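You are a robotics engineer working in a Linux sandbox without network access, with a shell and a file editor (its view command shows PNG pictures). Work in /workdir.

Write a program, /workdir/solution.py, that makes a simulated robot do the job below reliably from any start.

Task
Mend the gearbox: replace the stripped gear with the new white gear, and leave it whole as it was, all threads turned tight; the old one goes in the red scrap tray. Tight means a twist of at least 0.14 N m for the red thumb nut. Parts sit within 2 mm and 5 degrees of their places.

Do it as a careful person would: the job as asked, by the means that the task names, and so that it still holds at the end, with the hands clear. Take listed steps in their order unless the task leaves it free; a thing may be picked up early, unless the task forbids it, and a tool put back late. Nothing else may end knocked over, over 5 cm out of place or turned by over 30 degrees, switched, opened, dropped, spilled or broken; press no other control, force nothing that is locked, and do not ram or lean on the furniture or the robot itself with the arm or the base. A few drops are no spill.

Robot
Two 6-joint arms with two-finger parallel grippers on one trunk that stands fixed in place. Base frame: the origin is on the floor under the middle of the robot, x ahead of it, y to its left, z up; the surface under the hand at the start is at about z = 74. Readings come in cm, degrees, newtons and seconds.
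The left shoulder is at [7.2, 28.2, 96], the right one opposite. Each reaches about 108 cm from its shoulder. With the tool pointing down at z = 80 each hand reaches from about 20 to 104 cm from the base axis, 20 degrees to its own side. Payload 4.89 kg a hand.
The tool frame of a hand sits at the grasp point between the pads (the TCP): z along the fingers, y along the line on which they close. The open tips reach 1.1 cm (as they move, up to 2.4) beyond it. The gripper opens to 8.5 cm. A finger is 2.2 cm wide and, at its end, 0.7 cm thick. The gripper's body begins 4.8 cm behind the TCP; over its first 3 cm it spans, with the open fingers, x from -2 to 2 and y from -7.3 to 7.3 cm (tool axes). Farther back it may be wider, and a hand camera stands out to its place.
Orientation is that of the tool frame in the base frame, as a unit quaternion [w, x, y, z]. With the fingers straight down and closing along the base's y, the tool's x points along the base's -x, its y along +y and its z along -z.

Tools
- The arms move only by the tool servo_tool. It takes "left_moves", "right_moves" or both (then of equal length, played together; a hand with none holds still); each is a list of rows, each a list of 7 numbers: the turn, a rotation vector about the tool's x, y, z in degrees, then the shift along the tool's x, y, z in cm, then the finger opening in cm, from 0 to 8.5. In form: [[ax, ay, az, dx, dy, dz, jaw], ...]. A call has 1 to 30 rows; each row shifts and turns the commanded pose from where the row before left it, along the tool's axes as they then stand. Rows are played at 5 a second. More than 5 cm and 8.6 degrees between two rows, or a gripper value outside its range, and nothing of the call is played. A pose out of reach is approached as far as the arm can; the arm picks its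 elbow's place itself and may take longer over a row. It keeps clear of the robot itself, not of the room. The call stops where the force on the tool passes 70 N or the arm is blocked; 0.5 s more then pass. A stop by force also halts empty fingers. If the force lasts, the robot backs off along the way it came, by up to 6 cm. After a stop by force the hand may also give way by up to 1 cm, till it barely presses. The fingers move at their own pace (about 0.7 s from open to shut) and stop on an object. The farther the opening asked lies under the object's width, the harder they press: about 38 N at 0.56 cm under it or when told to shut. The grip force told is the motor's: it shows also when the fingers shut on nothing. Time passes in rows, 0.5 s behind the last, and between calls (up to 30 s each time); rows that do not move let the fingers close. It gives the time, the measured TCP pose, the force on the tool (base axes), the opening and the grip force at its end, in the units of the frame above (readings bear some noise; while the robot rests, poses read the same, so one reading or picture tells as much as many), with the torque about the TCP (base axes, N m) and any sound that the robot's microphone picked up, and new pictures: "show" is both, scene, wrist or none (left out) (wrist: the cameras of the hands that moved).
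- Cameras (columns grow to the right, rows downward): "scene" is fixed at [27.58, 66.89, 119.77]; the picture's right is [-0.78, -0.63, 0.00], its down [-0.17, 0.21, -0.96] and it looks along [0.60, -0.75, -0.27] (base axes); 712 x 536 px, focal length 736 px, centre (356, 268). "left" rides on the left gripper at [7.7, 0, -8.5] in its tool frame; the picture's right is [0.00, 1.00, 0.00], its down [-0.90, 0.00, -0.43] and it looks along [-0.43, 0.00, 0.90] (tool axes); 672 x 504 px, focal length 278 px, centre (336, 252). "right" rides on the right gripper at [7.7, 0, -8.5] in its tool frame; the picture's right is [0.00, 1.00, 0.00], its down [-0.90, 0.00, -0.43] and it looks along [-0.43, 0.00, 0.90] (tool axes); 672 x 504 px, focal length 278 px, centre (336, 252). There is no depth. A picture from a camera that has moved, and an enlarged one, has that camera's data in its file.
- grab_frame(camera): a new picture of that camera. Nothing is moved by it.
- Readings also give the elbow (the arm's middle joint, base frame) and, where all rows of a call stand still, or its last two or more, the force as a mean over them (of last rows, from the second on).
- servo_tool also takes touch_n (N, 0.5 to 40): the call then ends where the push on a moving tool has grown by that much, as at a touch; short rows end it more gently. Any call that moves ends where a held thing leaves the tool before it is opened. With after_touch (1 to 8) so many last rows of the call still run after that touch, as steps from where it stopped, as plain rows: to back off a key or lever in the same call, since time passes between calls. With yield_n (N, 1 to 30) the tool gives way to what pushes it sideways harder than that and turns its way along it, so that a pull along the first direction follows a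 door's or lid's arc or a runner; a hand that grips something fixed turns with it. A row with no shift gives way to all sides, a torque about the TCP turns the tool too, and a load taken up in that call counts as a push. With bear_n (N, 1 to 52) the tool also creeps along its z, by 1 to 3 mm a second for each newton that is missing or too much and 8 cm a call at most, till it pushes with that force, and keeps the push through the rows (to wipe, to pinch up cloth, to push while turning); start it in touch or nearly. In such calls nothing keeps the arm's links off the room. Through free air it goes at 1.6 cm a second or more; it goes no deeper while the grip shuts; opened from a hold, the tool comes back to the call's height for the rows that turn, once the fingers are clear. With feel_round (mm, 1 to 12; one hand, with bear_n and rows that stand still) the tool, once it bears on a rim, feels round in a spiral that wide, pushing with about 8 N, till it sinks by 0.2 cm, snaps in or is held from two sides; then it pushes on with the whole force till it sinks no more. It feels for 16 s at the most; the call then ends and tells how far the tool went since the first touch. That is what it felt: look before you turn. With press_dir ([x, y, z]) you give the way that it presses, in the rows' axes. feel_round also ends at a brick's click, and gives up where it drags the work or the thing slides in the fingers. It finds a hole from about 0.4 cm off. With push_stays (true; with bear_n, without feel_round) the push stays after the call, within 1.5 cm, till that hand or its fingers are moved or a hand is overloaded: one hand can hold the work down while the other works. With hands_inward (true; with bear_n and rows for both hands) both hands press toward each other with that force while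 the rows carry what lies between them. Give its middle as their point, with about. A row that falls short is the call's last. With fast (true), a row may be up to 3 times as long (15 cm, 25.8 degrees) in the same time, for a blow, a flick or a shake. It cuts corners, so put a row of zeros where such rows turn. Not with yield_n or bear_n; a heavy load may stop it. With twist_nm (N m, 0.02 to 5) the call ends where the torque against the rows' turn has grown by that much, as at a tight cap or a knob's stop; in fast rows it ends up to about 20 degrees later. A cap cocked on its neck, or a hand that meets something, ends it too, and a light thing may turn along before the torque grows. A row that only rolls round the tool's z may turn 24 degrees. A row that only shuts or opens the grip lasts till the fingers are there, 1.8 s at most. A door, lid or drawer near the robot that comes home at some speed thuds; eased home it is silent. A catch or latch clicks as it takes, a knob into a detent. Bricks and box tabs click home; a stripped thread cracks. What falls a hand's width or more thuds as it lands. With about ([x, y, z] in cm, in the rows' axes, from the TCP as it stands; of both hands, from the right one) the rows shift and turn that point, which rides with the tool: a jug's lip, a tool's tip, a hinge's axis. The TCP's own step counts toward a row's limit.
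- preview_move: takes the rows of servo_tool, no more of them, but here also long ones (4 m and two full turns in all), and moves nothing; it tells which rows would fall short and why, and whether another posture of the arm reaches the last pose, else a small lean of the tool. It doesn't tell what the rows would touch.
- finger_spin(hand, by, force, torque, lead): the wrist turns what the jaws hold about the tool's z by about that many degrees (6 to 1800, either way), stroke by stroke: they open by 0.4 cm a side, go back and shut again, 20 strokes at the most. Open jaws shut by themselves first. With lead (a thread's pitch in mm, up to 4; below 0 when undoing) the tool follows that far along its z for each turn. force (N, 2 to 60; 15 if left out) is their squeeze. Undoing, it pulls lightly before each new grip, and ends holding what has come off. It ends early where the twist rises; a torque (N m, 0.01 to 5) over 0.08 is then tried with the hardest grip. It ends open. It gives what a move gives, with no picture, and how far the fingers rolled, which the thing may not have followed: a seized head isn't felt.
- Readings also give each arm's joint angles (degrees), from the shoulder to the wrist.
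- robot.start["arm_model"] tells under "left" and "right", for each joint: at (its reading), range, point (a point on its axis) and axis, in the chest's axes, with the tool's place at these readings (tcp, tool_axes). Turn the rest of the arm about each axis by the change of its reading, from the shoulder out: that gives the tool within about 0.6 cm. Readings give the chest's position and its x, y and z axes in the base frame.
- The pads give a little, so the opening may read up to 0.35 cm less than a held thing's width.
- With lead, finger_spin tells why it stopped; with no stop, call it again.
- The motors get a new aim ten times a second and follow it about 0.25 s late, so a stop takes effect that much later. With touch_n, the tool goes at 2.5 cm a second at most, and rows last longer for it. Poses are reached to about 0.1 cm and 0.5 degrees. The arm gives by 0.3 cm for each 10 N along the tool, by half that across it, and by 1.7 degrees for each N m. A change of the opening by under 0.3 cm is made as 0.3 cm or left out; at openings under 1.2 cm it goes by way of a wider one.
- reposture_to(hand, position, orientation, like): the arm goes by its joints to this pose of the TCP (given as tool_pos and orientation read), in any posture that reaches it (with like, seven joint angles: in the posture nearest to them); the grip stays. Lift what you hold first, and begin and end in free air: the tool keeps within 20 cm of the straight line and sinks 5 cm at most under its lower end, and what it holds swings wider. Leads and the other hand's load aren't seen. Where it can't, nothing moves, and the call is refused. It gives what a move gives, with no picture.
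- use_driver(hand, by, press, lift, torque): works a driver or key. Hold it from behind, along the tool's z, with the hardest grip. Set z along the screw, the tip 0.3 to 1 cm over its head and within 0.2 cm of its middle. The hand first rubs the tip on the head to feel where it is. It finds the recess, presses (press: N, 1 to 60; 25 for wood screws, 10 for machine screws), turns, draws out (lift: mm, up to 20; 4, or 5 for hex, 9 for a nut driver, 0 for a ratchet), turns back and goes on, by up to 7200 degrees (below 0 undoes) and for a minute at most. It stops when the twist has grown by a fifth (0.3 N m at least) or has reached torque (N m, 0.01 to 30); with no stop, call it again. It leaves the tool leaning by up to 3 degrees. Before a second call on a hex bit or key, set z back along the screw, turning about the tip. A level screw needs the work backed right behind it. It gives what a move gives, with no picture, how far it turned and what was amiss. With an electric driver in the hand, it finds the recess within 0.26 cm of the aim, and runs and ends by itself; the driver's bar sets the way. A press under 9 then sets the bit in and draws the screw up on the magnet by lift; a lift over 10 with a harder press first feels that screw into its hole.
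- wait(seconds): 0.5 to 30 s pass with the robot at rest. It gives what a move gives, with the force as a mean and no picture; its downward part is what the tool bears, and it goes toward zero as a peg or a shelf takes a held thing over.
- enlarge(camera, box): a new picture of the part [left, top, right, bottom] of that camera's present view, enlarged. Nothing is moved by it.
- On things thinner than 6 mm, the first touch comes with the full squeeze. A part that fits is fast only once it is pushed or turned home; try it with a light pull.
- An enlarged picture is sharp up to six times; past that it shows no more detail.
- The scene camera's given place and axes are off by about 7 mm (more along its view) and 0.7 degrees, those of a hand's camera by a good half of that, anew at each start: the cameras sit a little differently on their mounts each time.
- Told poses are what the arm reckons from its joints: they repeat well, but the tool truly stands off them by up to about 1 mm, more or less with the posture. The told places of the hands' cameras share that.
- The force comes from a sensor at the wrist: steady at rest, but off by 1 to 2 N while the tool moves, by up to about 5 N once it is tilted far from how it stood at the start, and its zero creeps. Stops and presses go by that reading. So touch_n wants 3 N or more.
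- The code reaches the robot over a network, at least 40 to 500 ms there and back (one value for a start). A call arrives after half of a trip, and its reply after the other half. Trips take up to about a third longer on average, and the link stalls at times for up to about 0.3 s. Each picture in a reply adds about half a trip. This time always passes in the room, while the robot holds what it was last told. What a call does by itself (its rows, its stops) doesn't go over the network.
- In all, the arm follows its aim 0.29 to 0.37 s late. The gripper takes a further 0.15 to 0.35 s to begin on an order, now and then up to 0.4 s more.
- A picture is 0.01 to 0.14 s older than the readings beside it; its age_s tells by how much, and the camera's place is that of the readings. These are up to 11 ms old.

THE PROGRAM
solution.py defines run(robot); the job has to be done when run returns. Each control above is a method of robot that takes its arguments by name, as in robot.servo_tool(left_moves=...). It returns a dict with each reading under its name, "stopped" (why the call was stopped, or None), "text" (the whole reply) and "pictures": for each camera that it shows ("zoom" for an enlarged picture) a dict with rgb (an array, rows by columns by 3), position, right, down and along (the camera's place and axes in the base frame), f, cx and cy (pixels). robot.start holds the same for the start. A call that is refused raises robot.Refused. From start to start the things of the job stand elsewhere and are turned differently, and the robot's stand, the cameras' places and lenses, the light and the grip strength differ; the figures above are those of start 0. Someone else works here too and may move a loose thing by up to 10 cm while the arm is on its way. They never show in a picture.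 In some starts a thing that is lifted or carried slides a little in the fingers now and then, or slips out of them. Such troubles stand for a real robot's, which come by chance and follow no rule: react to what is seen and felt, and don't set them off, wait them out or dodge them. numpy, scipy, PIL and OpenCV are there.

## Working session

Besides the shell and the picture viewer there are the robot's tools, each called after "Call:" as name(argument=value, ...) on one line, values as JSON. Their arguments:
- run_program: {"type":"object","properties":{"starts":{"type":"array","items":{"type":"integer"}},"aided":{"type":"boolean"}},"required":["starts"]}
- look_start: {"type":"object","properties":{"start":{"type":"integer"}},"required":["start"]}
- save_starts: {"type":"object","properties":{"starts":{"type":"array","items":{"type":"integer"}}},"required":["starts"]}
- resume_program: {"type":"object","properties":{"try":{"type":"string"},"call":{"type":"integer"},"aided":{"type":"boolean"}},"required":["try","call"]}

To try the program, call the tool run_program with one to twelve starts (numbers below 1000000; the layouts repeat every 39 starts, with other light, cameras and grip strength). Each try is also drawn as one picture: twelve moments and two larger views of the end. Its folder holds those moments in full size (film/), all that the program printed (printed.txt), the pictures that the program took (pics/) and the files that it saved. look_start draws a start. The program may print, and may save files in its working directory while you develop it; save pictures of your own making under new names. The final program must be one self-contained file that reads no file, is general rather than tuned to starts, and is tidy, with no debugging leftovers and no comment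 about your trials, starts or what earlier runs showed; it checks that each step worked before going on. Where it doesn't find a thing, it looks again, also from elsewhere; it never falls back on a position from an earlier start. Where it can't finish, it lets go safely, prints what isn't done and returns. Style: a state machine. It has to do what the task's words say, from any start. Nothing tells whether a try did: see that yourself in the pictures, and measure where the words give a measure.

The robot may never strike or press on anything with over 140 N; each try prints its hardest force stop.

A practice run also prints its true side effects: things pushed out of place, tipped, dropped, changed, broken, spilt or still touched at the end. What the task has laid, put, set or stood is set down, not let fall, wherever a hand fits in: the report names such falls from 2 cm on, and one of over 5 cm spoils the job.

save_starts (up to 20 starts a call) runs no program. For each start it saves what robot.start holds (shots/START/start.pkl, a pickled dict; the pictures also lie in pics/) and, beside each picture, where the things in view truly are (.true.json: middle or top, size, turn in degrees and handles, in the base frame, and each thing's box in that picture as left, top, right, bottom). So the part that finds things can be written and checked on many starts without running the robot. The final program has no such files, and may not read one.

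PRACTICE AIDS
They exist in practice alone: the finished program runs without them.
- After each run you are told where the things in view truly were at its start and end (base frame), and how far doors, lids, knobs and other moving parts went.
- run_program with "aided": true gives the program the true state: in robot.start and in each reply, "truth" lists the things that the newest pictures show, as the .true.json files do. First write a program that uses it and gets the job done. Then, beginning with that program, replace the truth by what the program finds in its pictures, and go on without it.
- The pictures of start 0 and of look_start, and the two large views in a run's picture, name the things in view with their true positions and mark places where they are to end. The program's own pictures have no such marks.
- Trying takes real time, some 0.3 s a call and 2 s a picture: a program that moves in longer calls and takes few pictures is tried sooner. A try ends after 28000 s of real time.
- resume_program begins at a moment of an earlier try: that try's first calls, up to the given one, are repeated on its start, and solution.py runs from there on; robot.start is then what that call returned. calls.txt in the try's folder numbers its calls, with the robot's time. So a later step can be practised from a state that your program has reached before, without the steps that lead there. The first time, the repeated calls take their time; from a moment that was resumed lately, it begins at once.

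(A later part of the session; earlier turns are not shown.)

Call:
run_program(starts=[79,80,81,85,88,89,92,97], aided=true)

```text
start 79: the program ran to its end; ended at 667 s after 266 calls; force stops 0; side effects: none; picture: runs/015_start79/film.png
truly, at the start (base frame, cm): gearbox cover middle [80.5, 3.9, 84.2], turned -90.0 degrees; white gear middle [78.1, -22.3, 76.0], turned 55.0 degrees; green gear middle [80.5, 3.0, 82.2], turned -90.0 degrees; yellow output gear middle [80.5, -0.3, 84.1], turned -90.0 degrees; red thumb nut middle [80.5, 12.0, 84.6], turned -90.0 degrees; red thumb nut middle [80.5, -4.2, 84.6], turned -90.0 degrees; stripped gear middle [80.5, 6.4, 81.3], turned -90.0 degrees; red scrap tray top [87.5, -17.5, 75.6], turned -90.0 degrees; gearbox bed middle [80.5, 3.9, 80.2], turned -90.0 degrees
truly, at the end (base frame, cm): gearbox cover middle [56.6, 3.9, 74.8], turned -90.0 degrees; white gear middle [78.1, -22.3, 76.0], turned 55.0 degrees; green gear middle [80.5, 3.0, 82.2], turned -90.0 degrees; red thumb nut middle [64.1, 12.0, 74.7], turned -38.0 degrees; red thumb nut middle [66.5, -6.2, 74.7], turned -63.0 degrees; stripped gear middle [80.5, 6.3, 81.3], turned -90.0 degrees; red scrap tray top [87.5, -17.5, 75.6], turned -90.0 degrees; gearbox bed middle [80.5, 3.9, 80.2], turned -90.0 degrees; gearbox board middle [87.5, 4.0, 75.1], turned -90.0 degrees; red scrap tray middle [87.5, -17.5, 76.3], turned -90.0 degrees
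[77] STAGE near thumb nut
[109] park: no free surface was felt for the thumb nut at the motor end
[115] park: no free surface was felt for the thumb nut at the motor end
[121] park: no free surface was felt for the thumb nut at the motor end
[173] solved after 5
[207] STAGE flip thumb nut
[223] flip: the left hand fell short of its goal
[226] approach: the left hand fell short of its goal
[227] locate: the left hand fell short of its goal
[248] solved after 3
[266] STAGE flip cover
Traceback (most recent call last):
  File "solution.py", line 1717, in run
    try: Scen(_R(robot)).run()
         ~~~~~~~~~~~~~~~~~~~^^
  File "solution.py", line 954, in run
    state = state()
  File "solution.py", line 1697, in flip
    arm = min((a for a in s.arms if s.plan_grasp(a, part)), key=lambda a: s.plan_grasp(a, part).cost); s.use(arm); s.plan = s.plan_grasp(arm, part)
ValueError: min() iterable argument is empty

calls 266 sim 667.2 real 1104

start 80: the program ran to its end; ended at 861 s after 289 calls; force stops 0; side effects: none; picture: runs/015_start80/film.png
truly, at the start (base frame, cm): gearbox cover middle [70.5, 3.9, 84.2], turned -90.0 degrees; white gear middle [66.0, -20.4, 76.0], turned -90.0 degrees; green gear middle [70.5, 3.0, 82.2], turned -90.0 degrees; yellow output gear middle [70.5, -0.3, 84.1], turned -90.0 degrees; red thumb nut middle [70.5, 12.0, 84.6], turned -90.0 degrees; red thumb nut middle [70.5, -4.2, 84.6], turned -90.0 degrees; stripped gear middle [70.5, 6.4, 81.3], turned -90.0 degrees; red scrap tray top [77.5, -17.5, 75.6], turned -90.0 degrees; red scrap tray middle [77.5, -17.5, 76.3], turned -90.0 degrees; gearbox bed middle [70.5, 3.9, 80.2], turned -90.0 degrees; red shop rag middle [69.7, -46.4, 75.9], its own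 corners [[67.0, -46.1, 74.1], [62.8, -42.6, 77.1], [63.8, -48.9, 77.4], [79.9, -54.3, 74.1]], 26% lying open
truly, at the end (base frame, cm): gearbox cover middle [45.5, 5.7, 74.8], turned -90.0 degrees; white gear middle [66.0, -20.4, 76.0], turned -90.0 degrees; green gear middle [70.5, 3.0, 82.2], turned -90.0 degrees; yellow output gear middle [70.5, -0.3, 84.1], turned -90.0 degrees; red thumb nut middle [52.4, 8.8, 74.7], turned -126.0 degrees; red thumb nut middle [54.5, -2.1, 74.7], turned 40.0 degrees; stripped gear middle [70.5, 6.4, 81.3], turned -90.0 degrees; red scrap tray top [77.5, -17.5, 75.6], turned -90.0 degrees; gearbox bed middle [70.5, 3.9, 80.2], turned -90.0 degrees; gearbox board middle [77.5, 4.0, 75.1], turned -90.0 degrees; red scrap tray middle [77.5, -17.5, 76.3], turned -90.0 degrees; red shop rag middle [69.7, -46.4, 75.9], its own corners [[67.0, -46.1, 74.1], [62.8, -42.6, 77.1], [63.8, -48.9, 77.4], [79.9, -54.3, 74.1]], 26% lying open
[77] STAGE near thumb nut
[112] park: the right hand fell short of its goal
[115] approach: the right hand fell short of its goal
[116] locate: the right hand fell short of its goal
[117] locate: the right hand fell short of its goal
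[134] grasp: the fingers did not close on the thumb nut at the motor end
[176] solved after 6
[210] STAGE flip thumb nut
[224] flip: no free surface was felt for the thumb nut at the output end
[232] park: the left hand fell short of its goal
[233] locate: the left hand fell short of its goal
[234] locate: the left hand fell short of its goal
[235] locate: the left hand fell short of its goal
[258] solved after 5
[259] approach: the right hand fell short of its goal
[265] locate: the right hand fell short of its goal
[266] locate: the right hand fell short of its goal
[267] locate: the right hand fell short of its goal
[289] STAGE flip cover
Traceback (most recent call last):
  File "solution.py", line 1717, in run
    try: Scen(_R(robot)).run()
         ~~~~~~~~~~~~~~~~~~~^^
  File "solution.py", line 954, in run
    state = state()
  File "solution.py", line 1697, in flip
    arm = min((a for a in s.arms if s.plan_grasp(a, part)), key=lambda a: s.plan_grasp(a, part).cost); s.use(arm); s.plan = s.plan_grasp(arm, part)
ValueError: min() iterable argument is empty

calls 289 sim 859.8 real 1312

start 81: the program ran to its end; ended at 225 s after 87 calls; force stops 0; side effects: gb nut0 is still touched; picture: runs/015_start81/film.png
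truly, at the start (base frame, cm): gearbox cover middle [80.5, -1.1, 84.2], turned -90.0 degrees; white gear middle [76.1, -27.2, 76.0], turned 12.0 degrees; green gear middle [80.5, -1.9, 82.2], turned -90.0 degrees; yellow output gear middle [80.5, -5.3, 84.1], turned -90.0 degrees; red thumb nut middle [80.5, 7.0, 84.6], turned -90.0 degrees; red thumb nut middle [80.5, -9.2, 84.6], turned -90.0 degrees; stripped gear middle [80.5, 1.4, 81.3], turned -90.0 degrees; red scrap tray top [87.5, -22.5, 75.6], turned -90.0 degrees; red shop rag middle [79.8, -51.4, 75.9], its own corners [[77.1, -51.0, 74.1], [72.9, -47.6, 77.1], [73.8, -53.9, 77.4], [89.9, -59.3, 74.1]], 26% lying open; red scrap tray middle [87.5, -22.5, 76.3], turned -90.0 degrees
truly, at the end (base frame, cm): gearbox cover middle [80.5, -1.1, 84.2], turned -90.0 degrees; white gear middle [76.1, -27.2, 76.0], turned 12.0 degrees; green gear middle [80.5, -1.9, 82.2], turned -90.0 degrees; yellow output gear middle [80.5, -5.3, 84.1], turned -90.0 degrees; red thumb nut middle [66.5, 6.9, 87.7], turned -152.0 degrees; red thumb nut middle [80.5, -9.2, 84.6], turned -90.0 degrees; stripped gear middle [80.5, 1.4, 81.3], turned -90.0 degrees; red scrap tray top [87.5, -22.5, 75.6], turned -90.0 degrees; gearbox bed middle [80.5, -1.1, 80.2], turned -90.0 degrees; gearbox board middle [87.5, -1.0, 75.1], turned -90.0 degrees; red scrap tray middle [87.5, -22.5, 76.3], turned -90.0 degrees
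[77] STAGE near thumb nut
Traceback (most recent call last):
  File "solution.py", line 1717, in run
    try: Scen(_R(robot)).run()
         ~~~~~~~~~~~~~~~~~~~^^
  File "solution.py", line 954, in run
    state = state()
  File "solution.py", line 1713, in carry
    s.travel(g.hand); s.let_go()
             ^^^^^^
AttributeError: 'NoneType' object has no attribute 'hand'

calls 87 sim 224.7 real 336

start 85: the program ran to its end; ended at 751 s after 303 calls; force stops 0; side effects: none; picture: runs/015_start85/film.png
truly, at the start (base frame, cm): gearbox cover middle [85.5, 3.9, 84.2], turned -90.0 degrees; white gear middle [75.4, -14.5, 75.7], turned 25.0 degrees; green gear middle [85.5, 3.1, 82.2], turned -90.0 degrees; yellow output gear middle [85.5, -0.3, 84.1], turned -90.0 degrees; red thumb nut middle [85.5, 12.0, 84.6], turned -90.0 degrees; red thumb nut middle [85.5, -4.2, 84.6], turned -90.0 degrees; stripped gear middle [85.5, 6.4, 81.3], turned -90.0 degrees; red scrap tray top [92.5, -17.5, 75.6], turned -90.0 degrees; red shop rag middle [84.7, -46.4, 75.9], its own corners [[82.1, -46.0, 74.1], [77.9, -42.6, 77.1], [78.8, -48.9, 77.4], [94.9, -54.3, 74.1]], 26% lying open
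truly, at the end (base frame, cm): gearbox cover middle [61.5, 3.9, 74.8], turned -90.0 degrees; white gear middle [75.4, -14.5, 75.7], turned 25.0 degrees; green gear middle [85.5, 3.1, 82.3], turned -90.0 degrees; yellow output gear middle [85.5, -0.3, 84.1], turned -90.0 degrees; red thumb nut middle [67.5, 19.2, 74.7], turned -177.0 degrees; red thumb nut middle [71.6, -6.2, 74.7], turned -93.0 degrees; stripped gear middle [85.5, 6.4, 81.4], turned -90.0 degrees; red scrap tray top [92.5, -17.5, 75.6], turned -90.0 degrees; gearbox bed middle [85.5, 4.0, 80.2], turned -90.0 degrees; gearbox board middle [92.5, 4.0, 75.1], turned -90.0 degrees; red scrap tray middle [92.5, -17.5, 76.3], turned -90.0 degrees
[77] STAGE near thumb nut
[108] park: no free surface was felt for the thumb nut at the motor end
[114] park: no free surface was felt for the thumb nut at the motor end
[120] park: no free surface was felt for the thumb nut at the motor end
[128] park: the left hand fell short of its goal
[129] locate: the left hand fell short of its goal
[130] locate: the left hand fell short of its goal
[151] park: the left hand fell short of its goal
[152] locate: the left hand fell short of its goal
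[153] locate: the left hand fell short of its goal
[162] approach: the thumb nut at the motor end was not seen where it had been
[199] park: the left hand fell short of its goal
[200] locate: the left hand fell short of its goal
[200] GAVE UP
[200] solved after 12
[201] approach: the left hand fell short of its goal
[244] STAGE flip thumb nut
[260] flip: the left hand fell short of its goal
[263] approach: the left hand fell short of its goal
[264] locate: the left hand fell short of its goal
[285] solved after 3
[303] STAGE flip cover
Traceback (most recent call last):
  File "solution.py", line 1717, in run
    try: Scen(_R(robot)).run()
         ~~~~~~~~~~~~~~~~~~~^^
  File "solution.py", line 954, in run
    state = state()
  File "solution.py", line 1697, in flip
    arm = min((a for a in s.arms if s.plan_grasp(a, part)), key=lambda a: s.plan_grasp(a, part).cost); s.use(arm); s.plan = s.plan_grasp(arm, part)
ValueError: min() iterable argument is empty

calls 303 sim 751.2 real 1225

start 88: the program ran to its end; ended at 715 s after 252 calls; force stops 0; side effects: none; picture: runs/015_start88/film.png
truly, at the start (base frame, cm): gearbox cover middle [80.5, 3.9, 84.2], turned -90.0 degrees; white gear middle [71.8, -15.9, 76.0], turned -99.0 degrees; green gear middle [80.5, 3.0, 82.2], turned -90.0 degrees; yellow output gear middle [80.5, -0.3, 84.1], turned -90.0 degrees; red thumb nut middle [80.5, 12.0, 84.6], turned -90.0 degrees; red thumb nut middle [80.5, -4.2, 84.6], turned -90.0 degrees; stripped gear middle [80.5, 6.4, 81.3], turned -90.0 degrees; red scrap tray top [87.5, -17.5, 75.6], turned -90.0 degrees
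truly, at the end (base frame, cm): gearbox cover middle [53.5, 6.8, 74.8], turned -90.0 degrees; white gear middle [71.8, -15.9, 76.0], turned -99.0 degrees; green gear middle [80.5, 3.0, 82.2], turned -90.0 degrees; yellow output gear middle [80.5, -0.3, 84.1], turned -90.0 degrees; red thumb nut middle [61.6, 16.8, 74.7], turned -179.0 degrees; red thumb nut middle [58.3, -6.1, 74.7], turned 100.0 degrees; stripped gear middle [80.5, 6.4, 81.3], turned -90.0 degrees; red scrap tray top [87.5, -17.5, 75.6], turned -90.0 degrees; gearbox bed middle [80.5, 3.9, 80.2], turned -90.0 degrees; gearbox board middle [87.5, 4.0, 75.1], turned -90.0 degrees; red scrap tray middle [87.5, -17.5, 76.3], turned -90.0 degrees
[77] STAGE near thumb nut
[113] park: no free surface was felt for the thumb nut at the motor end
[119] park: no free surface was felt for the thumb nut at the motor end
[125] park: no free surface was felt for the thumb nut at the motor end
[134] solved after 3
[168] STAGE flip thumb nut
[184] flip: the left hand fell short of its goal
[187] approach: the left hand fell short of its goal
[188] locate: the left hand fell short of its goal
[201] lift: the thumb nut at the output end left the fingers
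[223] solved after 4
[224] approach: the right hand fell short of its goal
[230] locate: the right hand fell short of its goal
[252] STAGE flip cover
Traceback (most recent call last):
  File "solution.py", line 1717, in run
    try: Scen(_R(robot)).run()
         ~~~~~~~~~~~~~~~~~~~^^
  File "solution.py", line 954, in run
    state = state()
  File "solution.py", line 1697, in flip
    arm = min((a for a in s.arms if s.plan_grasp(a, part)), key=lambda a: s.plan_grasp(a, part).cost); s.use(arm); s.plan = s.plan_grasp(arm, part)
ValueError: min() iterable argument is empty

calls 252 sim 714.8 real 1173

start 89: the program ran to its end; ended at 697 s after 249 calls; force stops 0; side effects: none; picture: runs/015_start89/film.png
truly, at the start (base frame, cm): gearbox cover middle [75.5, -6.1, 84.2], turned -90.0 degrees; white gear middle [66.1, -24.7, 75.9], turned -19.0 degrees; green gear middle [75.5, -7.0, 82.2], turned -90.0 degrees; yellow output gear middle [75.5, -10.3, 84.1], turned -90.0 degrees; red thumb nut middle [75.5, 2.0, 84.6], turned -90.0 degrees; red thumb nut middle [75.5, -14.2, 84.6], turned -90.0 degrees; stripped gear middle [75.5, -3.6, 81.3], turned -90.0 degrees; red scrap tray top [82.5, -27.5, 75.6], turned -90.0 degrees; red scrap tray middle [82.5, -27.5, 76.3], turned -90.0 degrees; gearbox bed middle [75.5, -6.1, 80.2], turned -90.0 degrees; red shop rag middle [74.7, -56.4, 75.9], its own corners [[72.0, -56.1, 74.1], [67.8, -52.6, 77.1], [68.8, -58.9, 77.4], [84.9, -64.3, 74.1]], 26% lying open
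truly, at the end (base frame, cm): gearbox cover middle [51.5, -6.2, 74.8], turned -90.0 degrees; red thumb nut middle [59.1, 1.5, 74.7], turned 5.0 degrees; red thumb nut middle [61.6, -12.2, 74.7], turned 56.0 degrees; gearbox bed middle [75.5, -6.1, 80.2], turned -90.0 degrees; gearbox board middle [82.5, -6.0, 75.1], turned -90.0 degrees
[77] STAGE near thumb nut
[111] park: the left hand fell short of its goal
[114] approach: the left hand fell short of its goal
[115] locate: the left hand fell short of its goal
[154] solved after 3
[187] STAGE flip thumb nut
[203] flip: the left hand fell short of its goal
[206] approach: the left hand fell short of its goal
[207] locate: the left hand fell short of its goal
[208] locate: the left hand fell short of its goal
[230] solved after 4
[249] STAGE flip cover
Traceback (most recent call last):
  File "solution.py", line 1717, in run
    try: Scen(_R(robot)).run()
         ~~~~~~~~~~~~~~~~~~~^^
  File "solution.py", line 954, in run
    state = state()
  File "solution.py", line 1697, in flip
    arm = min((a for a in s.arms if s.plan_grasp(a, part)), key=lambda a: s.plan_grasp(a, part).cost); s.use(arm); s.plan = s.plan_grasp(arm, part)
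ValueError: min() iterable argument is empty

calls 249 sim 696.6 real 1089

start 92: the program ran to its end; ended at 961 s after 361 calls; force stops 0; side effects: none; picture: runs/015_start92/film.png
truly, at the start (base frame, cm): gearbox cover middle [80.5, 3.9, 84.2], turned -90.0 degrees; white gear middle [78.3, -18.2, 76.0], turned -60.0 degrees; green gear middle [80.5, 3.0, 82.2], turned -90.0 degrees; yellow output gear middle [80.5, -0.3, 84.1], turned -90.0 degrees; red thumb nut middle [80.5, 12.0, 84.6], turned -90.0 degrees; red thumb nut middle [80.5, -4.2, 84.6], turned -90.0 degrees; stripped gear middle [80.5, 6.4, 81.3], turned -90.0 degrees; red scrap tray top [87.5, -17.5, 75.6], turned -90.0 degrees; red scrap tray middle [87.5, -17.5, 76.3], turned -90.0 degrees; gearbox bed middle [80.5, 3.9, 80.2], turned -90.0 degrees; red shop rag middle [79.7, -46.4, 75.9], its own corners [[77.0, -46.1, 74.1], [72.8, -42.6, 77.1], [73.8, -48.9, 77.4], [89.9, -54.3, 74.1]], 26% lying open
truly, at the end (base frame, cm): gearbox cover middle [56.6, 3.8, 74.8], turned -90.0 degrees; white gear middle [78.3, -18.2, 76.0], turned -60.0 degrees; green gear middle [80.5, 3.0, 82.2], turned -90.0 degrees; yellow output gear middle [80.5, -0.3, 84.1], turned -90.0 degrees; red thumb nut middle [61.6, 18.8, 74.7], turned -131.0 degrees; red thumb nut middle [66.6, -6.1, 74.7], turned 146.0 degrees; stripped gear middle [80.5, 6.4, 81.3], turned -90.0 degrees; red scrap tray top [87.5, -17.5, 75.6], turned -90.0 degrees; gearbox bed middle [80.5, 3.9, 80.2], turned -90.0 degrees; gearbox board middle [87.5, 4.0, 75.1], turned -90.0 degrees; red scrap tray middle [87.5, -17.5, 76.3], turned -90.0 degrees
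[82] STAGE near thumb nut
[114] park: no free surface was felt for the thumb nut at the motor end
[120] park: no free surface was felt for the thumb nut at the motor end
[126] park: no free surface was felt for the thumb nut at the motor end
[228] park: the left hand fell short of its goal
[229] locate: the left hand fell short of its goal
[230] locate: the left hand fell short of its goal
[252] solved after 10
[286] STAGE flip thumb nut
[299] flip: no free surface was felt for the thumb nut at the output end
[305] park: no free surface was felt for the thumb nut at the output end
[311] park: no free surface was felt for the thumb nut at the output end
[319] park: the right hand fell short of its goal
[320] locate: the right hand fell short of its goal
[321] locate: the right hand fell short of its goal
[342] solved after 6
[361] STAGE flip cover
Traceback (most recent call last):
  File "solution.py", line 1717, in run
    try: Scen(_R(robot)).run()
         ~~~~~~~~~~~~~~~~~~~^^
  File "solution.py", line 954, in run
    state = state()
  File "solution.py", line 1697, in flip
    arm = min((a for a in s.arms if s.plan_grasp(a, part)), key=lambda a: s.plan_grasp(a, part).cost); s.use(arm); s.plan = s.plan_grasp(arm, part)
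ValueError: min() iterable argument is empty

calls 361 sim 960.1 real 1428

start 97: the program ran to its end; ended at 728 s after 266 calls; force stops 0; side effects: none; picture: runs/015_start97/film.png
truly, at the start (base frame, cm): gearbox cover middle [75.5, -1.1, 84.2], turned -90.0 degrees; white gear middle [68.0, -24.1, 76.0], turned 57.0 degrees; green gear middle [75.5, -2.0, 82.2], turned -90.0 degrees; yellow output gear middle [75.5, -5.3, 84.1], turned -90.0 degrees; red thumb nut middle [75.5, 7.0, 84.6], turned -90.0 degrees; red thumb nut middle [75.5, -9.2, 84.6], turned -90.0 degrees; stripped gear middle [75.5, 1.4, 81.3], turned -90.0 degrees; red scrap tray top [80.4, -22.1, 75.6], turned 128.0 degrees; red scrap tray middle [80.4, -22.1, 76.3], turned 128.0 degrees; red shop rag middle [74.7, -51.4, 75.9], its own corners [[72.0, -51.1, 74.1], [67.8, -47.6, 77.1], [68.8, -53.9, 77.4], [84.9, -59.3, 74.1]], 26% lying open; gearbox bed middle [75.5, -1.1, 80.2], turned -90.0 degrees
truly, at the end (base frame, cm): gearbox cover middle [51.5, -0.3, 74.8], turned -90.0 degrees; white gear middle [68.0, -24.1, 76.0], turned 57.0 degrees; green gear middle [75.5, -1.9, 82.2], turned -90.0 degrees; yellow output gear middle [75.5, -5.3, 84.1], turned -90.0 degrees; red thumb nut middle [61.5, 8.8, 74.7], turned -124.0 degrees; red thumb nut middle [61.5, -11.2, 74.7], turned -64.0 degrees; stripped gear middle [75.5, 1.4, 81.3], turned -90.0 degrees; red scrap tray top [80.4, -22.1, 75.6], turned 128.0 degrees; gearbox bed middle [75.5, -1.1, 80.2], turned -90.0 degrees; gearbox board middle [82.5, -1.0, 75.1], turned -90.0 degrees; red scrap tray middle [80.4, -22.1, 76.3], turned 128.0 degrees
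[77] STAGE near thumb nut
[112] park: the right hand fell short of its goal
[115] approach: the right hand fell short of its goal
[116] locate: the right hand fell short of its goal
[151] park: the right hand fell short of its goal
[152] locate: the right hand fell short of its goal
[153] locate: the right hand fell short of its goal
[174] solved after 6
[207] STAGE flip thumb nut
[223] flip: the left hand fell short of its goal
[226] approach: the left hand fell short of its goal
[227] locate: the left hand fell short of its goal
[248] solved after 3
[266] STAGE flip cover
Traceback (most recent call last):
  File "solution.py", line 1717, in run
    try: Scen(_R(robot)).run()
         ~~~~~~~~~~~~~~~~~~~^^
  File "solution.py", line 954, in run
    state = state()
  File "solution.py", line 1697, in flip
    arm = min((a for a in s.arms if s.plan_grasp(a, part)), key=lambda a: s.plan_grasp(a, part).cost); s.use(arm); s.plan = s.plan_grasp(arm, part)
ValueError: min() iterable argument is empty

calls 266 sim 727.4 real 1142
```

```bash
cd /workdir && cat dev/lg.sh; dev/lg.sh 015_start79 84 128 230
```

```text
#!/bin/bash
# usage: lg.sh run from to
awk -v a=$2 -v b=$3 '/^  [0-9]+ /{n=$1} n>=a && n<=b' /workdir/runs/$1/log.txt | sed 's/, /,/g; s/stopped in row/row/; s/the force on the tool changed by.*/TOUCH/; s/thumb nut at the //' | cut -c1-${4:-190}
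  84 203.9 l n3 [66.62,11.9,76.76] y100.2 a[-0.1,0.2] F [-0.3,-0.08,-1.56] Tz 0.0 o 2.0 38.4  
== lift motor end table [84] t=203.9
  85 206.4 l n9 touch_n=4.5 [66.62,11.9,78.78] y100.2 a[-0.1,0.2] F [-0.64,-0.7,0.1] Tz -0.02 o 1.96 39.6  
  86 208.6 l n7 [66.58,11.9,89.69] y100.2 a[-0.1,0.2] F [-0.01,-0.46,-0.81] Tz -0.03 o 1.96 39.0  
== measure_grip motor end table [86] t=208.6
    f031 r1.1 s0.91 v0.72 c1.00 [66.58,11.91,86.94] y-89.0 a[-0.4,-0.2] moved [0.03,0.05,-0.0] true red thum [-0.07,-0.01,-0.04] -153.0 1
    f032 r1.1 s0.91 v0.72 c1.00 [66.58,11.91,86.94] y-89.0 a[-0.4,-0.2] moved [0.03,0.06,-0.0] true red thum [-0.07,-0.01,-0.04] -153.0 1
    grip [0.02,0.0,-2.75] y-9.2 a[-0.3,0.4]
  88 212.4 l n11 [84.95,10.24,89.72] y9.3 a[0.2,-0.1] F [-0.08,-0.53,-0.2] Tz -0.02 o 1.96 38.3  
  89 214.2 l n5 [84.95,10.25,83.27] y9.3 a[0.2,-0.1] F [-0.23,-0.68,-0.88] Tz 0.01 o 1.96 38.6  
  90 215.5 l n1 [84.94,10.25,83.28] y8.8 a[0.2,-0.1] F [-0.44,-0.74,-0.61] Tz 0.01 o 3.08 0.1  
  91 217.5 l n6 [84.95,10.18,88.2] y8.8 a[0.4,-0.1] F [-0.69,-0.34,-0.86] Tz -0.01 o 3.08 0.0  
== locate motor end table [91] t=217.5
== find motor end table [91] t=217.5
    f033 r1.1 s0.88 v1.00 c1.00 [88.19,10.28,76.59] y3.7 a[0.1,0.0] FLIP moved [-0.29,-0.16,2.27] true red thum [0.01,0.02,0.01] 49.0 180
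== approach motor end table [93] t=217.5
  94 230.0 l n3 [84.97,10.18,89.42] y8.8 a[0.2,-0.1] F [-0.49,-0.03,-0.57] Tz -0.03 o 3.08 0.1  
  95 233.6 l n13 [89.18,12.39,89.61] y-115.4 a[8.5,17.6] F [-1.05,-0.4,-0.5] Tz 0.06 o 3.08 0.1  
  96 235.4 l n5 [89.24,12.46,82.73] y-115.5 a[8.5,17.6] F [-0.49,-0.05,-0.53] Tz 0.04 o 3.04 0.0  
    f034 r1.1 s0.86 v1.00 c1.00 [88.15,10.27,76.63] y-100.9 a[0.2,-0.2] FLIP moved [-0.03,-0.0,0.02] true red thum [0.04,0.03,-0.03] 49.0 180
== grasp motor end table [97] t=235.4
    plan 120 2.05 [88.44,10.9,78.03] y-115.2 a[8.2,17.9]
  98 245.3 l n3 [88.86,11.86,80.89] y-115.4 a[8.0,18.0] F [0.2,-0.48,-0.66] Tz 0.01 o 3.08 0.1  
  99 248.1 l n10 touch_n=6 [88.44,10.95,78.06] y-115.4 a[8.0,18.0] F [-0.28,-0.37,-0.79] Tz 0.02 o 3.04 0.1  
  100 249.8 l n3 [88.44,10.95,78.01] y-115.4 a[8.0,18.0] F [-0.32,-0.74,-0.44] Tz -0.02 o 1.96 39.0  
== lift motor end table [100] t=249.8
  101 252.4 l n9 touch_n=4.5 [88.76,11.46,79.94] y-115.4 a[8.0,18.0] F [-0.29,-0.3,-0.77] Tz -0.03 o 1.96 38.1  
  102 254.4 l n6 [88.7,11.53,89.68] y-115.4 a[8.1,18.0] F [-1.12,-0.09,-1.07] Tz 0.06 o 1.96 38.7  
== carry motor end table [102] t=254.4
== measure_grip motor end table [102] t=254.4
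    f035 r1.1 s0.81 v0.78 c0.94 [88.39,10.9,88.37] y-67.7 a[1.1,-0.6] FLIP moved [-0.02,0.04,0.07] true red thum [-0.01,0.01,-0.07] 46.0 179
    f036 r1.1 s0.81 v0.78 c0.94 [88.39,10.9,88.37] y-67.7 a[1.1,-0.6] FLIP moved [-0.02,0.04,0.07] true red thum [-0.01,0.01,-0.07] 46.0 179
    grip [0.21,-0.01,-1.47] y-12.0 a[-19.7,0.8] FLIP
== park motor end table [103] t=254.4
  104 256.7 l n3 [88.7,11.52,90.42] y-115.4 a[8.1,18.0] F [-0.31,-0.4,-0.74] Tz 0.0 o 1.96 39.0  
  105 261.5 l n20 [65.38,15.57,90.43] y21.7 a[50.1,19.8] F [-1.86,-0.26,-0.66] Tz -0.1 o 1.96 38.9  
  106 263.4 l n6 [65.38,15.62,78.98] y22.1 a[49.8,20.3] F [-1.44,-0.26,-1.54] Tz 0.01 o 1.96 38.5  
== measure_grip motor end table [106] t=263.4
    f037 r1.1 s0.86 v0.78 c1.00 [64.19,15.14,78.27] y14.3 a[-53.4,-20.8] moved [0.01,0.02,-0.01] true red thum [-0.04,0.02,-0.07] 112.0 90
    f038 r1.1 s0.86 v0.78 c1.00 [64.19,15.14,78.27] y14.3 a[-53.4,-20.8] moved [0.01,0.02,-0.01] true red thum [-0.04,0.02,-0.07] 112.0 90
    grip [0.23,0.0,-1.45] y-11.7 a[-20.0,0.8] FLIP
  108 266.2 l n9 touch_n=5 [65.43,15.59,77.35] y21.9 a[49.8,20.1] F [-1.7,0.1,0.5] Tz 0.06 o 1.96 38.8 row 7 (left hand): TOUCH
  109 267.3 l n25 touch_n=4 [65.43,15.56,77.32] y22.0 a[49.7,20.1] F [-2.8,0.1,0.7] Tz 0.11 o 1.96 38.8 row 2 (left hand): TOUCH
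PRINT park: no free surface was felt for the motor end
== park motor end table [109] t=267.3
  110 269.9 l n7 [65.46,15.67,90.54] y21.9 a[49.8,20.1] F [-1.37,-0.61,-0.41] Tz -0.07 o 1.96 39.1  
  111 271.2 l n3 [63.41,15.6,90.51] y21.4 a[50.1,19.7] F [-1.69,0.02,-1.28] Tz 0.09 o 1.96 38.5  
  112 273.3 l n6 [63.43,15.62,79.07] y21.5 a[50.1,19.7] F [-0.91,-0.19,-1.38] Tz -0.01 o 1.96 39.0  
== measure_grip motor end table [112] t=273.3
    f039 r1.1 s0.85 v0.77 c1.00 [62.21,15.14,78.34] y13.8 a[-53.6,-20.2] moved [-0.02,-0.0,-0.03] true red thum [-0.06,0.0,-0.04] 111.0 90
    f040 r1.1 s0.85 v0.78 c1.00 [62.21,15.14,78.33] y13.8 a[-53.6,-20.2] moved [-0.02,-0.0,-0.03] true red thum [-0.06,0.0,-0.04] 111.0 90
    grip [0.24,0.0,-1.48] y-11.6 a[-20.0,0.9] FLIP
  114 276.1 l n9 touch_n=5 [63.46,15.6,77.33] y21.5 a[50.0,19.6] F [-0.8,-0.8,-1.3] Tz -0.09 o 1.96 38.5 row 7 (left hand): TOUCH
  115 277.2 l n25 touch_n=4 [63.43,15.59,77.34] y21.5 a[50.1,19.7] F [-0.9,-0.5,-0.5] Tz -0.08 o 1.96 38.6 row 3 (left hand): TOUCH
PRINT park: no free surface was felt for the motor end
== park motor end table [115] t=277.2
  116 279.8 l n7 [63.42,15.61,90.53] y21.4 a[50.1,19.7] F [-1.68,0.0,-0.46] Tz 0.07 o 1.96 39.0  
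  117 281.2 l n3 [64.43,17.72,90.55] y23.5 a[49.3,21.6] F [-1.38,-0.07,-0.54] Tz 0.05 o 1.96 39.0  
  118 283.1 l n6 [64.38,17.62,79.02] y23.5 a[49.4,21.5] F [-1.26,-0.32,-1.94] Tz -0.04 o 1.96 39.0  
== measure_grip motor end table [118] t=283.1
    f041 r1.1 s0.85 v0.77 c1.00 [63.18,17.11,78.31] y16.2 a[-52.8,-22.2] moved [-0.0,0.01,0.02] true red thum [-0.03,0.06,-0.01] 113.0 90
    f042 r1.1 s0.85 v0.77 c1.00 [63.18,17.11,78.31] y16.2 a[-52.8,-22.2] moved [-0.0,0.01,0.02] true red thum [-0.03,0.06,-0.01] 113.0 90
    grip [0.22,0.01,-1.47] y-10.8 a[-20.0,0.8] FLIP
  120 285.8 l n9 touch_n=5 [64.37,17.65,77.35] y23.5 a[49.3,21.5] F [-4.0,-0.1,-0.2] Tz 0.19 o 1.96 38.7 row 7 (left hand): TOUCH
  121 286.9 l n25 touch_n=4 [64.37,17.65,77.34] y23.5 a[49.3,21.5] F [-0.6,-0.3,-0.3] Tz -0.09 o 1.96 38.8 row 3 (left hand): TOUCH
PRINT park: no free surface was felt for the motor end
== park motor end table [121] t=286.9
  122 289.6 l n7 [64.38,17.66,90.53] y23.5 a[49.4,21.5] F [-1.84,0.01,-1.04] Tz 0.03 o 1.96 38.8  
  123 291.1 l n4 [61.43,12.49,90.46] y18.0 a[51.2,16.7] F [-2.25,-0.14,-1.0] Tz 0.09 o 1.96 38.2  
  124 293.1 l n6 [61.44,12.46,79.07] y18.0 a[51.2,16.7] F [-1.48,0.28,-1.69] Tz 0.16 o 1.96 38.7  
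== measure_grip motor end table [124] t=293.1
    f043 r1.1 s0.84 v0.79 c1.00 [60.21,12.05,78.36] y10.7 a[-54.7,-17.0] moved [0.02,-0.02,-0.0] true red thum [-0.05,0.06,-0.06] 107.0 90
    f044 r1.1 s0.84 v0.79 c1.00 [60.21,12.05,78.36] y10.7 a[-54.7,-17.0] moved [0.02,-0.02,-0.0] true red thum [-0.05,0.06,-0.06] 107.0 90
    grip [0.23,-0.01,-1.46] y-10.8 a[-20.1,0.8] FLIP
  126 295.9 l n9 touch_n=5 [61.44,12.45,77.22] y18.0 a[51.2,16.7] F [-1.8,0.8,-0.6] Tz 0.15 o 1.96 38.8 row 8 (left hand): TOUCH
  127 297.2 l n24 touch_n=4 [61.42,12.45,77.18] y18.0 a[51.2,16.7] F [-4.0,-0.4,1.6] Tz 0.03 o 1.96 38.8 row 3 (left hand): TOUCH
  128 298.5 l n1 [61.43,12.46,77.18] y18.0 a[51.2,16.7] F [-1.97,0.47,-0.99] Tz 0.07 o 3.04 0.1  
```

```bash
cd /workdir && dev/lg.sh 015_start79 208 232 250
```

```text
  208 528.4 r n5 [66.57,-4.23,89.4] y79.4 a[-0.4,-0.3] F [0.14,-0.59,0.75] Tz 0.0 o 3.04 0.2  
  209 531.8 r n13 [41.93,-32.92,108.05] y-0.0 a[-0.0,-0.1] F [-0.36,-0.66,0.35] Tz 0.0 o 8.53 0.0  
  210 535.4 l n12 [62.03,-4.39,93.01] y0.1 a[-37.0,-0.4] F [-0.25,-1.88,0.1] Tz 0.08 o 3.08 0.1  
  211 537.5 l n7 [62.13,-4.32,80.74] y0.1 a[-37.1,-0.4] F [-0.69,-1.47,-0.56] Tz 0.09 o 3.08 0.1  
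== grasp output end table [211] t=537.5
    plan 105 2.05 [65.28,-4.28,76.77] y0.0 a[-36.9,-0.4]
  212 538.9 l n3 [63.45,-4.26,79.13] y0.1 a[-37.1,-0.4] F [-0.45,-1.6,-0.17] Tz 0.18 o 3.08 0.0  
  213 541.6 l n10 touch_n=6 [65.28,-4.25,76.9] y0.1 a[-37.1,-0.4] F [-0.51,-1.45,-0.33] Tz 0.1 o 3.08 0.0  
  214 543.4 l n3 [65.28,-4.25,76.9] y0.1 a[-37.1,-0.4] F [-0.44,-1.32,-0.24] Tz 0.11 o 2.04 38.9  
== lift output end table [214] t=543.4
  215 545.9 l n9 touch_n=4.5 [63.99,-4.28,78.41] y0.1 a[-37.1,-0.4] F [-1.02,-1.69,0.1] Tz 0.14 o 2.04 38.5  
  216 548.1 l n7 [64.02,-4.27,89.65] y0.1 a[-37.1,-0.4] F [-0.72,-1.0,-0.45] Tz 0.09 o 2.04 39.0  
== park output end table [216] t=548.1
  217 551.9 l n3 [64.03,-4.28,90.54] y0.1 a[-37.1,-0.4] F [-0.49,-1.27,-0.28] Tz 0.06 o 2.04 38.6  
  218 557.8 l n26 [55.6,2.07,90.48] y-60.5 a[26.4,-46.9] F [-2.53,-1.2,-0.02] Tz -0.41 o 2.04 38.7  
  219 559.8 l n6 [55.63,2.06,79.05] y-60.6 a[26.3,-47.0] F [-2.5,-1.07,-1.0] Tz -0.43 o 2.04 38.6  
  220 562.3 l n9 touch_n=5 [55.61,2.04,76.51] y-60.6 a[26.3,-47.0] F [-2.85,-0.38,-0.22] Tz -0.43 o 2.04 38.8  
  221 564.2 l n19 touch_n=4 [55.66,2.05,76.16] y-60.5 a[26.4,-46.9] F [-2.5,0.9,3.8] Tz -0.34 o 2.04 38.6 row 6 (left hand): TOUCH
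  222 565.5 l n1 [55.66,2.05,76.18] y-60.5 a[26.4,-46.9] F [-2.35,-0.08,-0.36] Tz -0.34 o 3.12 0.1  
  223 566.7 l n6 [56.27,0.87,76.6] y-60.6 a[26.3,-46.8] F [-2.4,-0.9,-0.6] Tz -0.42 o 3.12 0.1  
PRINT flip: the left hand fell short of its goal
== locate output end table [223] t=566.7
== find output end table [223] t=566.7
    f071 r1.1 s0.88 v1.00 c1.00 [53.65,5.98,74.01] y-49.4 a[0.0,0.0] moved [-0.29,0.14,-0.31] true red thum [0.05,0.02,-0.01] 97.0 0
== approach output end table [225] t=566.7
  226 578.4 l n7 [56.08,1.06,86.04] y-60.6 a[26.3,-46.8] F [-2.6,-0.1,-0.6] Tz -0.38 o 3.12 0.1  
PRINT approach: the left hand fell short of its goal
== locate output end table [226] t=578.4
== find output end table [226] t=578.4
  227 579.5 l n4 [55.92,1.17,88.41] y-60.6 a[26.2,-46.8] F [-3.0,-1.0,-0.9] Tz -0.49 o 3.12 0.2  
PRINT locate: the left hand fell short of its goal
== locate output end table [227] t=579.5
== find output end table [227] t=579.5
  228 581.0 l n3 [55.75,1.39,90.69] y-60.7 a[26.0,-46.8] F [-2.34,-0.93,-0.46] Tz -0.47 o 3.12 0.0  
  229 585.8 l n20 [52.67,3.08,93.92] y-110.4 a[-0.5,0.1] F [-0.31,-1.03,-0.57] Tz -0.02 o 8.53 0.0  
    f072 r1.1 s0.92 v1.00 c1.00 [53.69,5.94,74.05] y70.5 a[0.1,0.4] moved [0.0,-0.16,-0.27] true red thum [0.01,0.05,-0.05] 97.0 0
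== approach output end table [231] t=585.8
  232 595.2 l n4 [53.73,5.94,87.99] y-109.7 a[-0.2,0.7] F [-0.01,-0.77,-1.42] Tz -0.01 o 3.08 0.0  
```

```bash
cd /workdir && ls runs/015_start79 | grep -v '^[fs][0-9]' ; grep -E '^ *(108|223|226|227)\b' runs/015_start79/calls.txt | cut -c1-700; for r in 80 85 88 89 92 97; do grep -B2 'fell short' runs/015_start$r/log.txt | grep -E '^  [0-9]' | sed 's/, /,/g' | cut -c1-150 | head -6; echo; done
```

```text
calls.txt
film
film.png
log.txt
pics
printed.txt
solution.py
108 266.2 s servo_tool
223 566.7 s servo_tool
226 578.4 s servo_tool
227 579.5 s servo_tool
  111 312.4 r n1 [46.99,5.1,76.14] y36.7 a[43.1,32.2] F [2.03,-0.89,1.67] Tz -0.26 o 3.04 0.1  
  112 313.8 r n6 [48.14,5.95,76.65] y36.7 a[43.1,32.2] F [1.9,-0.9,1.7] Tz -0.26 o 3.04 0.1  
  115 326.6 r n7 [48.03,5.71,85.08] y36.6 a[43.0,32.2] F [1.7,-0.7,1.0] Tz -0.23 o 3.04 0.1  
  116 328.0 r n4 [47.86,5.59,87.86] y36.6 a[43.3,31.8] F [1.6,-0.9,1.2] Tz -0.26 o 3.04 0.1  
  117 329.4 r n3 [47.76,5.4,89.68] y36.6 a[43.3,31.7] F [1.7,-0.6,1.6] Tz -0.23 o 3.04 0.0  
  231 693.3 l n1 [49.15,-3.29,76.1] y-34.1 a[44.6,-30.2] F [-1.94,0.28,0.09] Tz -0.13 o 3.04 0.1  

  127 285.8 l n1 [66.33,14.7,77.01] y21.2 a[50.2,19.3] F [-0.54,-0.85,0.17] Tz -0.06 o 3.0 0.0  
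  128 287.3 l n6 [69.46,16.04,78.31] y21.4 a[50.1,19.5] F [-0.6,-1.1,-0.5] Tz -0.08 o 3.0 0.0  
  129 288.7 l n7 [69.29,16.11,85.66] y21.1 a[50.0,19.7] F [-0.2,-1.0,-0.2] Tz -0.09 o 3.03 0.0  
  130 289.8 l n4 [69.09,16.11,88.13] y21.2 a[49.8,19.9] F [0.0,-0.8,-0.7] Tz -0.08 o 3.0 0.1  
  150 341.3 l n1 [67.43,17.77,77.24] y24.3 a[49.1,21.9] F [-0.63,-0.53,0.5] Tz 0.0 o 3.03 0.1  
  151 342.8 l n6 [70.77,19.36,78.63] y24.3 a[49.0,22.0] F [0.0,-0.7,-0.1] Tz -0.07 o 3.03 0.1  

  183 498.7 l n1 [56.48,3.12,76.14] y-59.5 a[27.4,-46.4] F [4.2,0.47,2.76] Tz 0.52 o 3.08 0.1  
  184 500.1 l n6 [57.11,2.0,76.65] y-59.4 a[27.5,-46.3] F [4.0,0.5,2.2] Tz 0.45 o 3.08 0.0  
  187 511.9 l n7 [56.95,2.18,86.1] y-59.6 a[27.2,-46.3] F [4.0,0.5,1.9] Tz 0.45 o 3.08 0.1  
  188 513.3 l n4 [56.81,2.32,88.37] y-59.7 a[27.1,-46.3] F [4.1,0.4,1.6] Tz 0.46 o 3.08 0.1  
  224 627.6 r n7 [64.91,-7.78,87.2] y-12.8 a[52.3,-12.0] F [-1.3,2.3,-1.5] Tz 0.31 o 2.99 0.1  
  230 658.8 r n4 [64.71,-7.85,89.78] y-13.1 a[52.1,-12.2] F [-1.7,2.1,-1.4] Tz 0.29 o 2.99 0.0  

  110 282.3 l n1 [56.6,3.03,76.08] y-59.1 a[27.6,-46.3] F [0.93,0.16,4.28] Tz 0.13 o 3.11 0.2  
  111 283.6 l n6 [57.09,2.02,76.52] y-59.7 a[27.1,-46.5] F [1.3,-0.8,2.2] Tz 0.16 o 3.11 0.1  
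  114 295.9 l n7 [56.95,2.17,85.96] y-59.7 a[27.1,-46.4] F [1.5,-0.3,1.4] Tz 0.22 o 3.11 0.0  
  115 297.2 l n4 [56.78,2.34,88.29] y-59.7 a[27.0,-46.4] F [1.8,0.0,1.7] Tz 0.25 o 3.11 0.0  
  202 577.8 l n1 [51.41,0.85,76.06] y-63.2 a[24.3,-48.0] F [1.95,-0.71,2.54] Tz 0.25 o 3.04 0.1  
  203 579.5 l n6 [53.08,-2.49,77.46] y-63.2 a[24.2,-48.0] F [2.3,-0.5,1.5] Tz 0.27 o 3.04 0.0  

  227 596.6 l n1 [59.82,8.14,76.14] y-53.9 a[31.7,-43.5] F [0.13,-2.16,0.34] Tz -0.1 o 3.0 0.0  
  228 598.0 l n6 [60.61,6.94,76.69] y-53.8 a[31.7,-43.4] F [-0.5,-2.5,0.5] Tz -0.24 o 3.0 0.0  
  229 599.7 l n7 [60.43,7.14,85.96] y-53.9 a[31.6,-43.4] F [-0.2,-2.8,0.6] Tz -0.21 o 3.0 0.1  
  230 601.1 l n4 [60.31,7.25,88.35] y-54.1 a[31.4,-43.5] F [0.9,-3.2,0.1] Tz -0.14 o 3.0 0.1  
  318 855.6 r n1 [61.47,-6.56,77.14] y-12.9 a[52.3,-12.3] F [-0.09,-0.41,2.13] Tz -0.05 o 3.05 0.1  
  319 857.3 r n6 [65.31,-7.55,78.63] y-13.0 a[52.3,-12.4] F [0.2,0.1,2.3] Tz 0.02 o 3.05 0.2  

  111 283.8 r n1 [53.45,-0.26,76.14] y62.6 a[24.6,47.9] F [1.06,0.32,0.52] Tz -0.07 o 3.05 0.2  
  112 285.3 r n6 [54.25,1.34,76.81] y62.8 a[24.5,47.9] F [1.2,0.2,0.0] Tz -0.09 o 3.05 0.1  
  115 296.3 r n7 [54.06,1.11,86.15] y62.7 a[24.5,47.8] F [0.9,0.9,0.0] Tz -0.02 o 3.05 0.2  
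  116 297.5 r n4 [53.91,1.01,88.47] y62.9 a[24.2,47.9] F [0.9,0.5,0.2] Tz -0.04 o 3.05 0.0  
  150 412.8 r n1 [55.48,-2.55,76.09] y60.3 a[26.7,46.7] F [0.96,0.39,0.78] Tz -0.05 o 3.08 0.0  
  151 414.0 r n6 [56.32,-0.97,76.74] y60.4 a[26.5,46.7] F [0.9,0.5,0.4] Tz -0.06 o 3.08 0.0  
```

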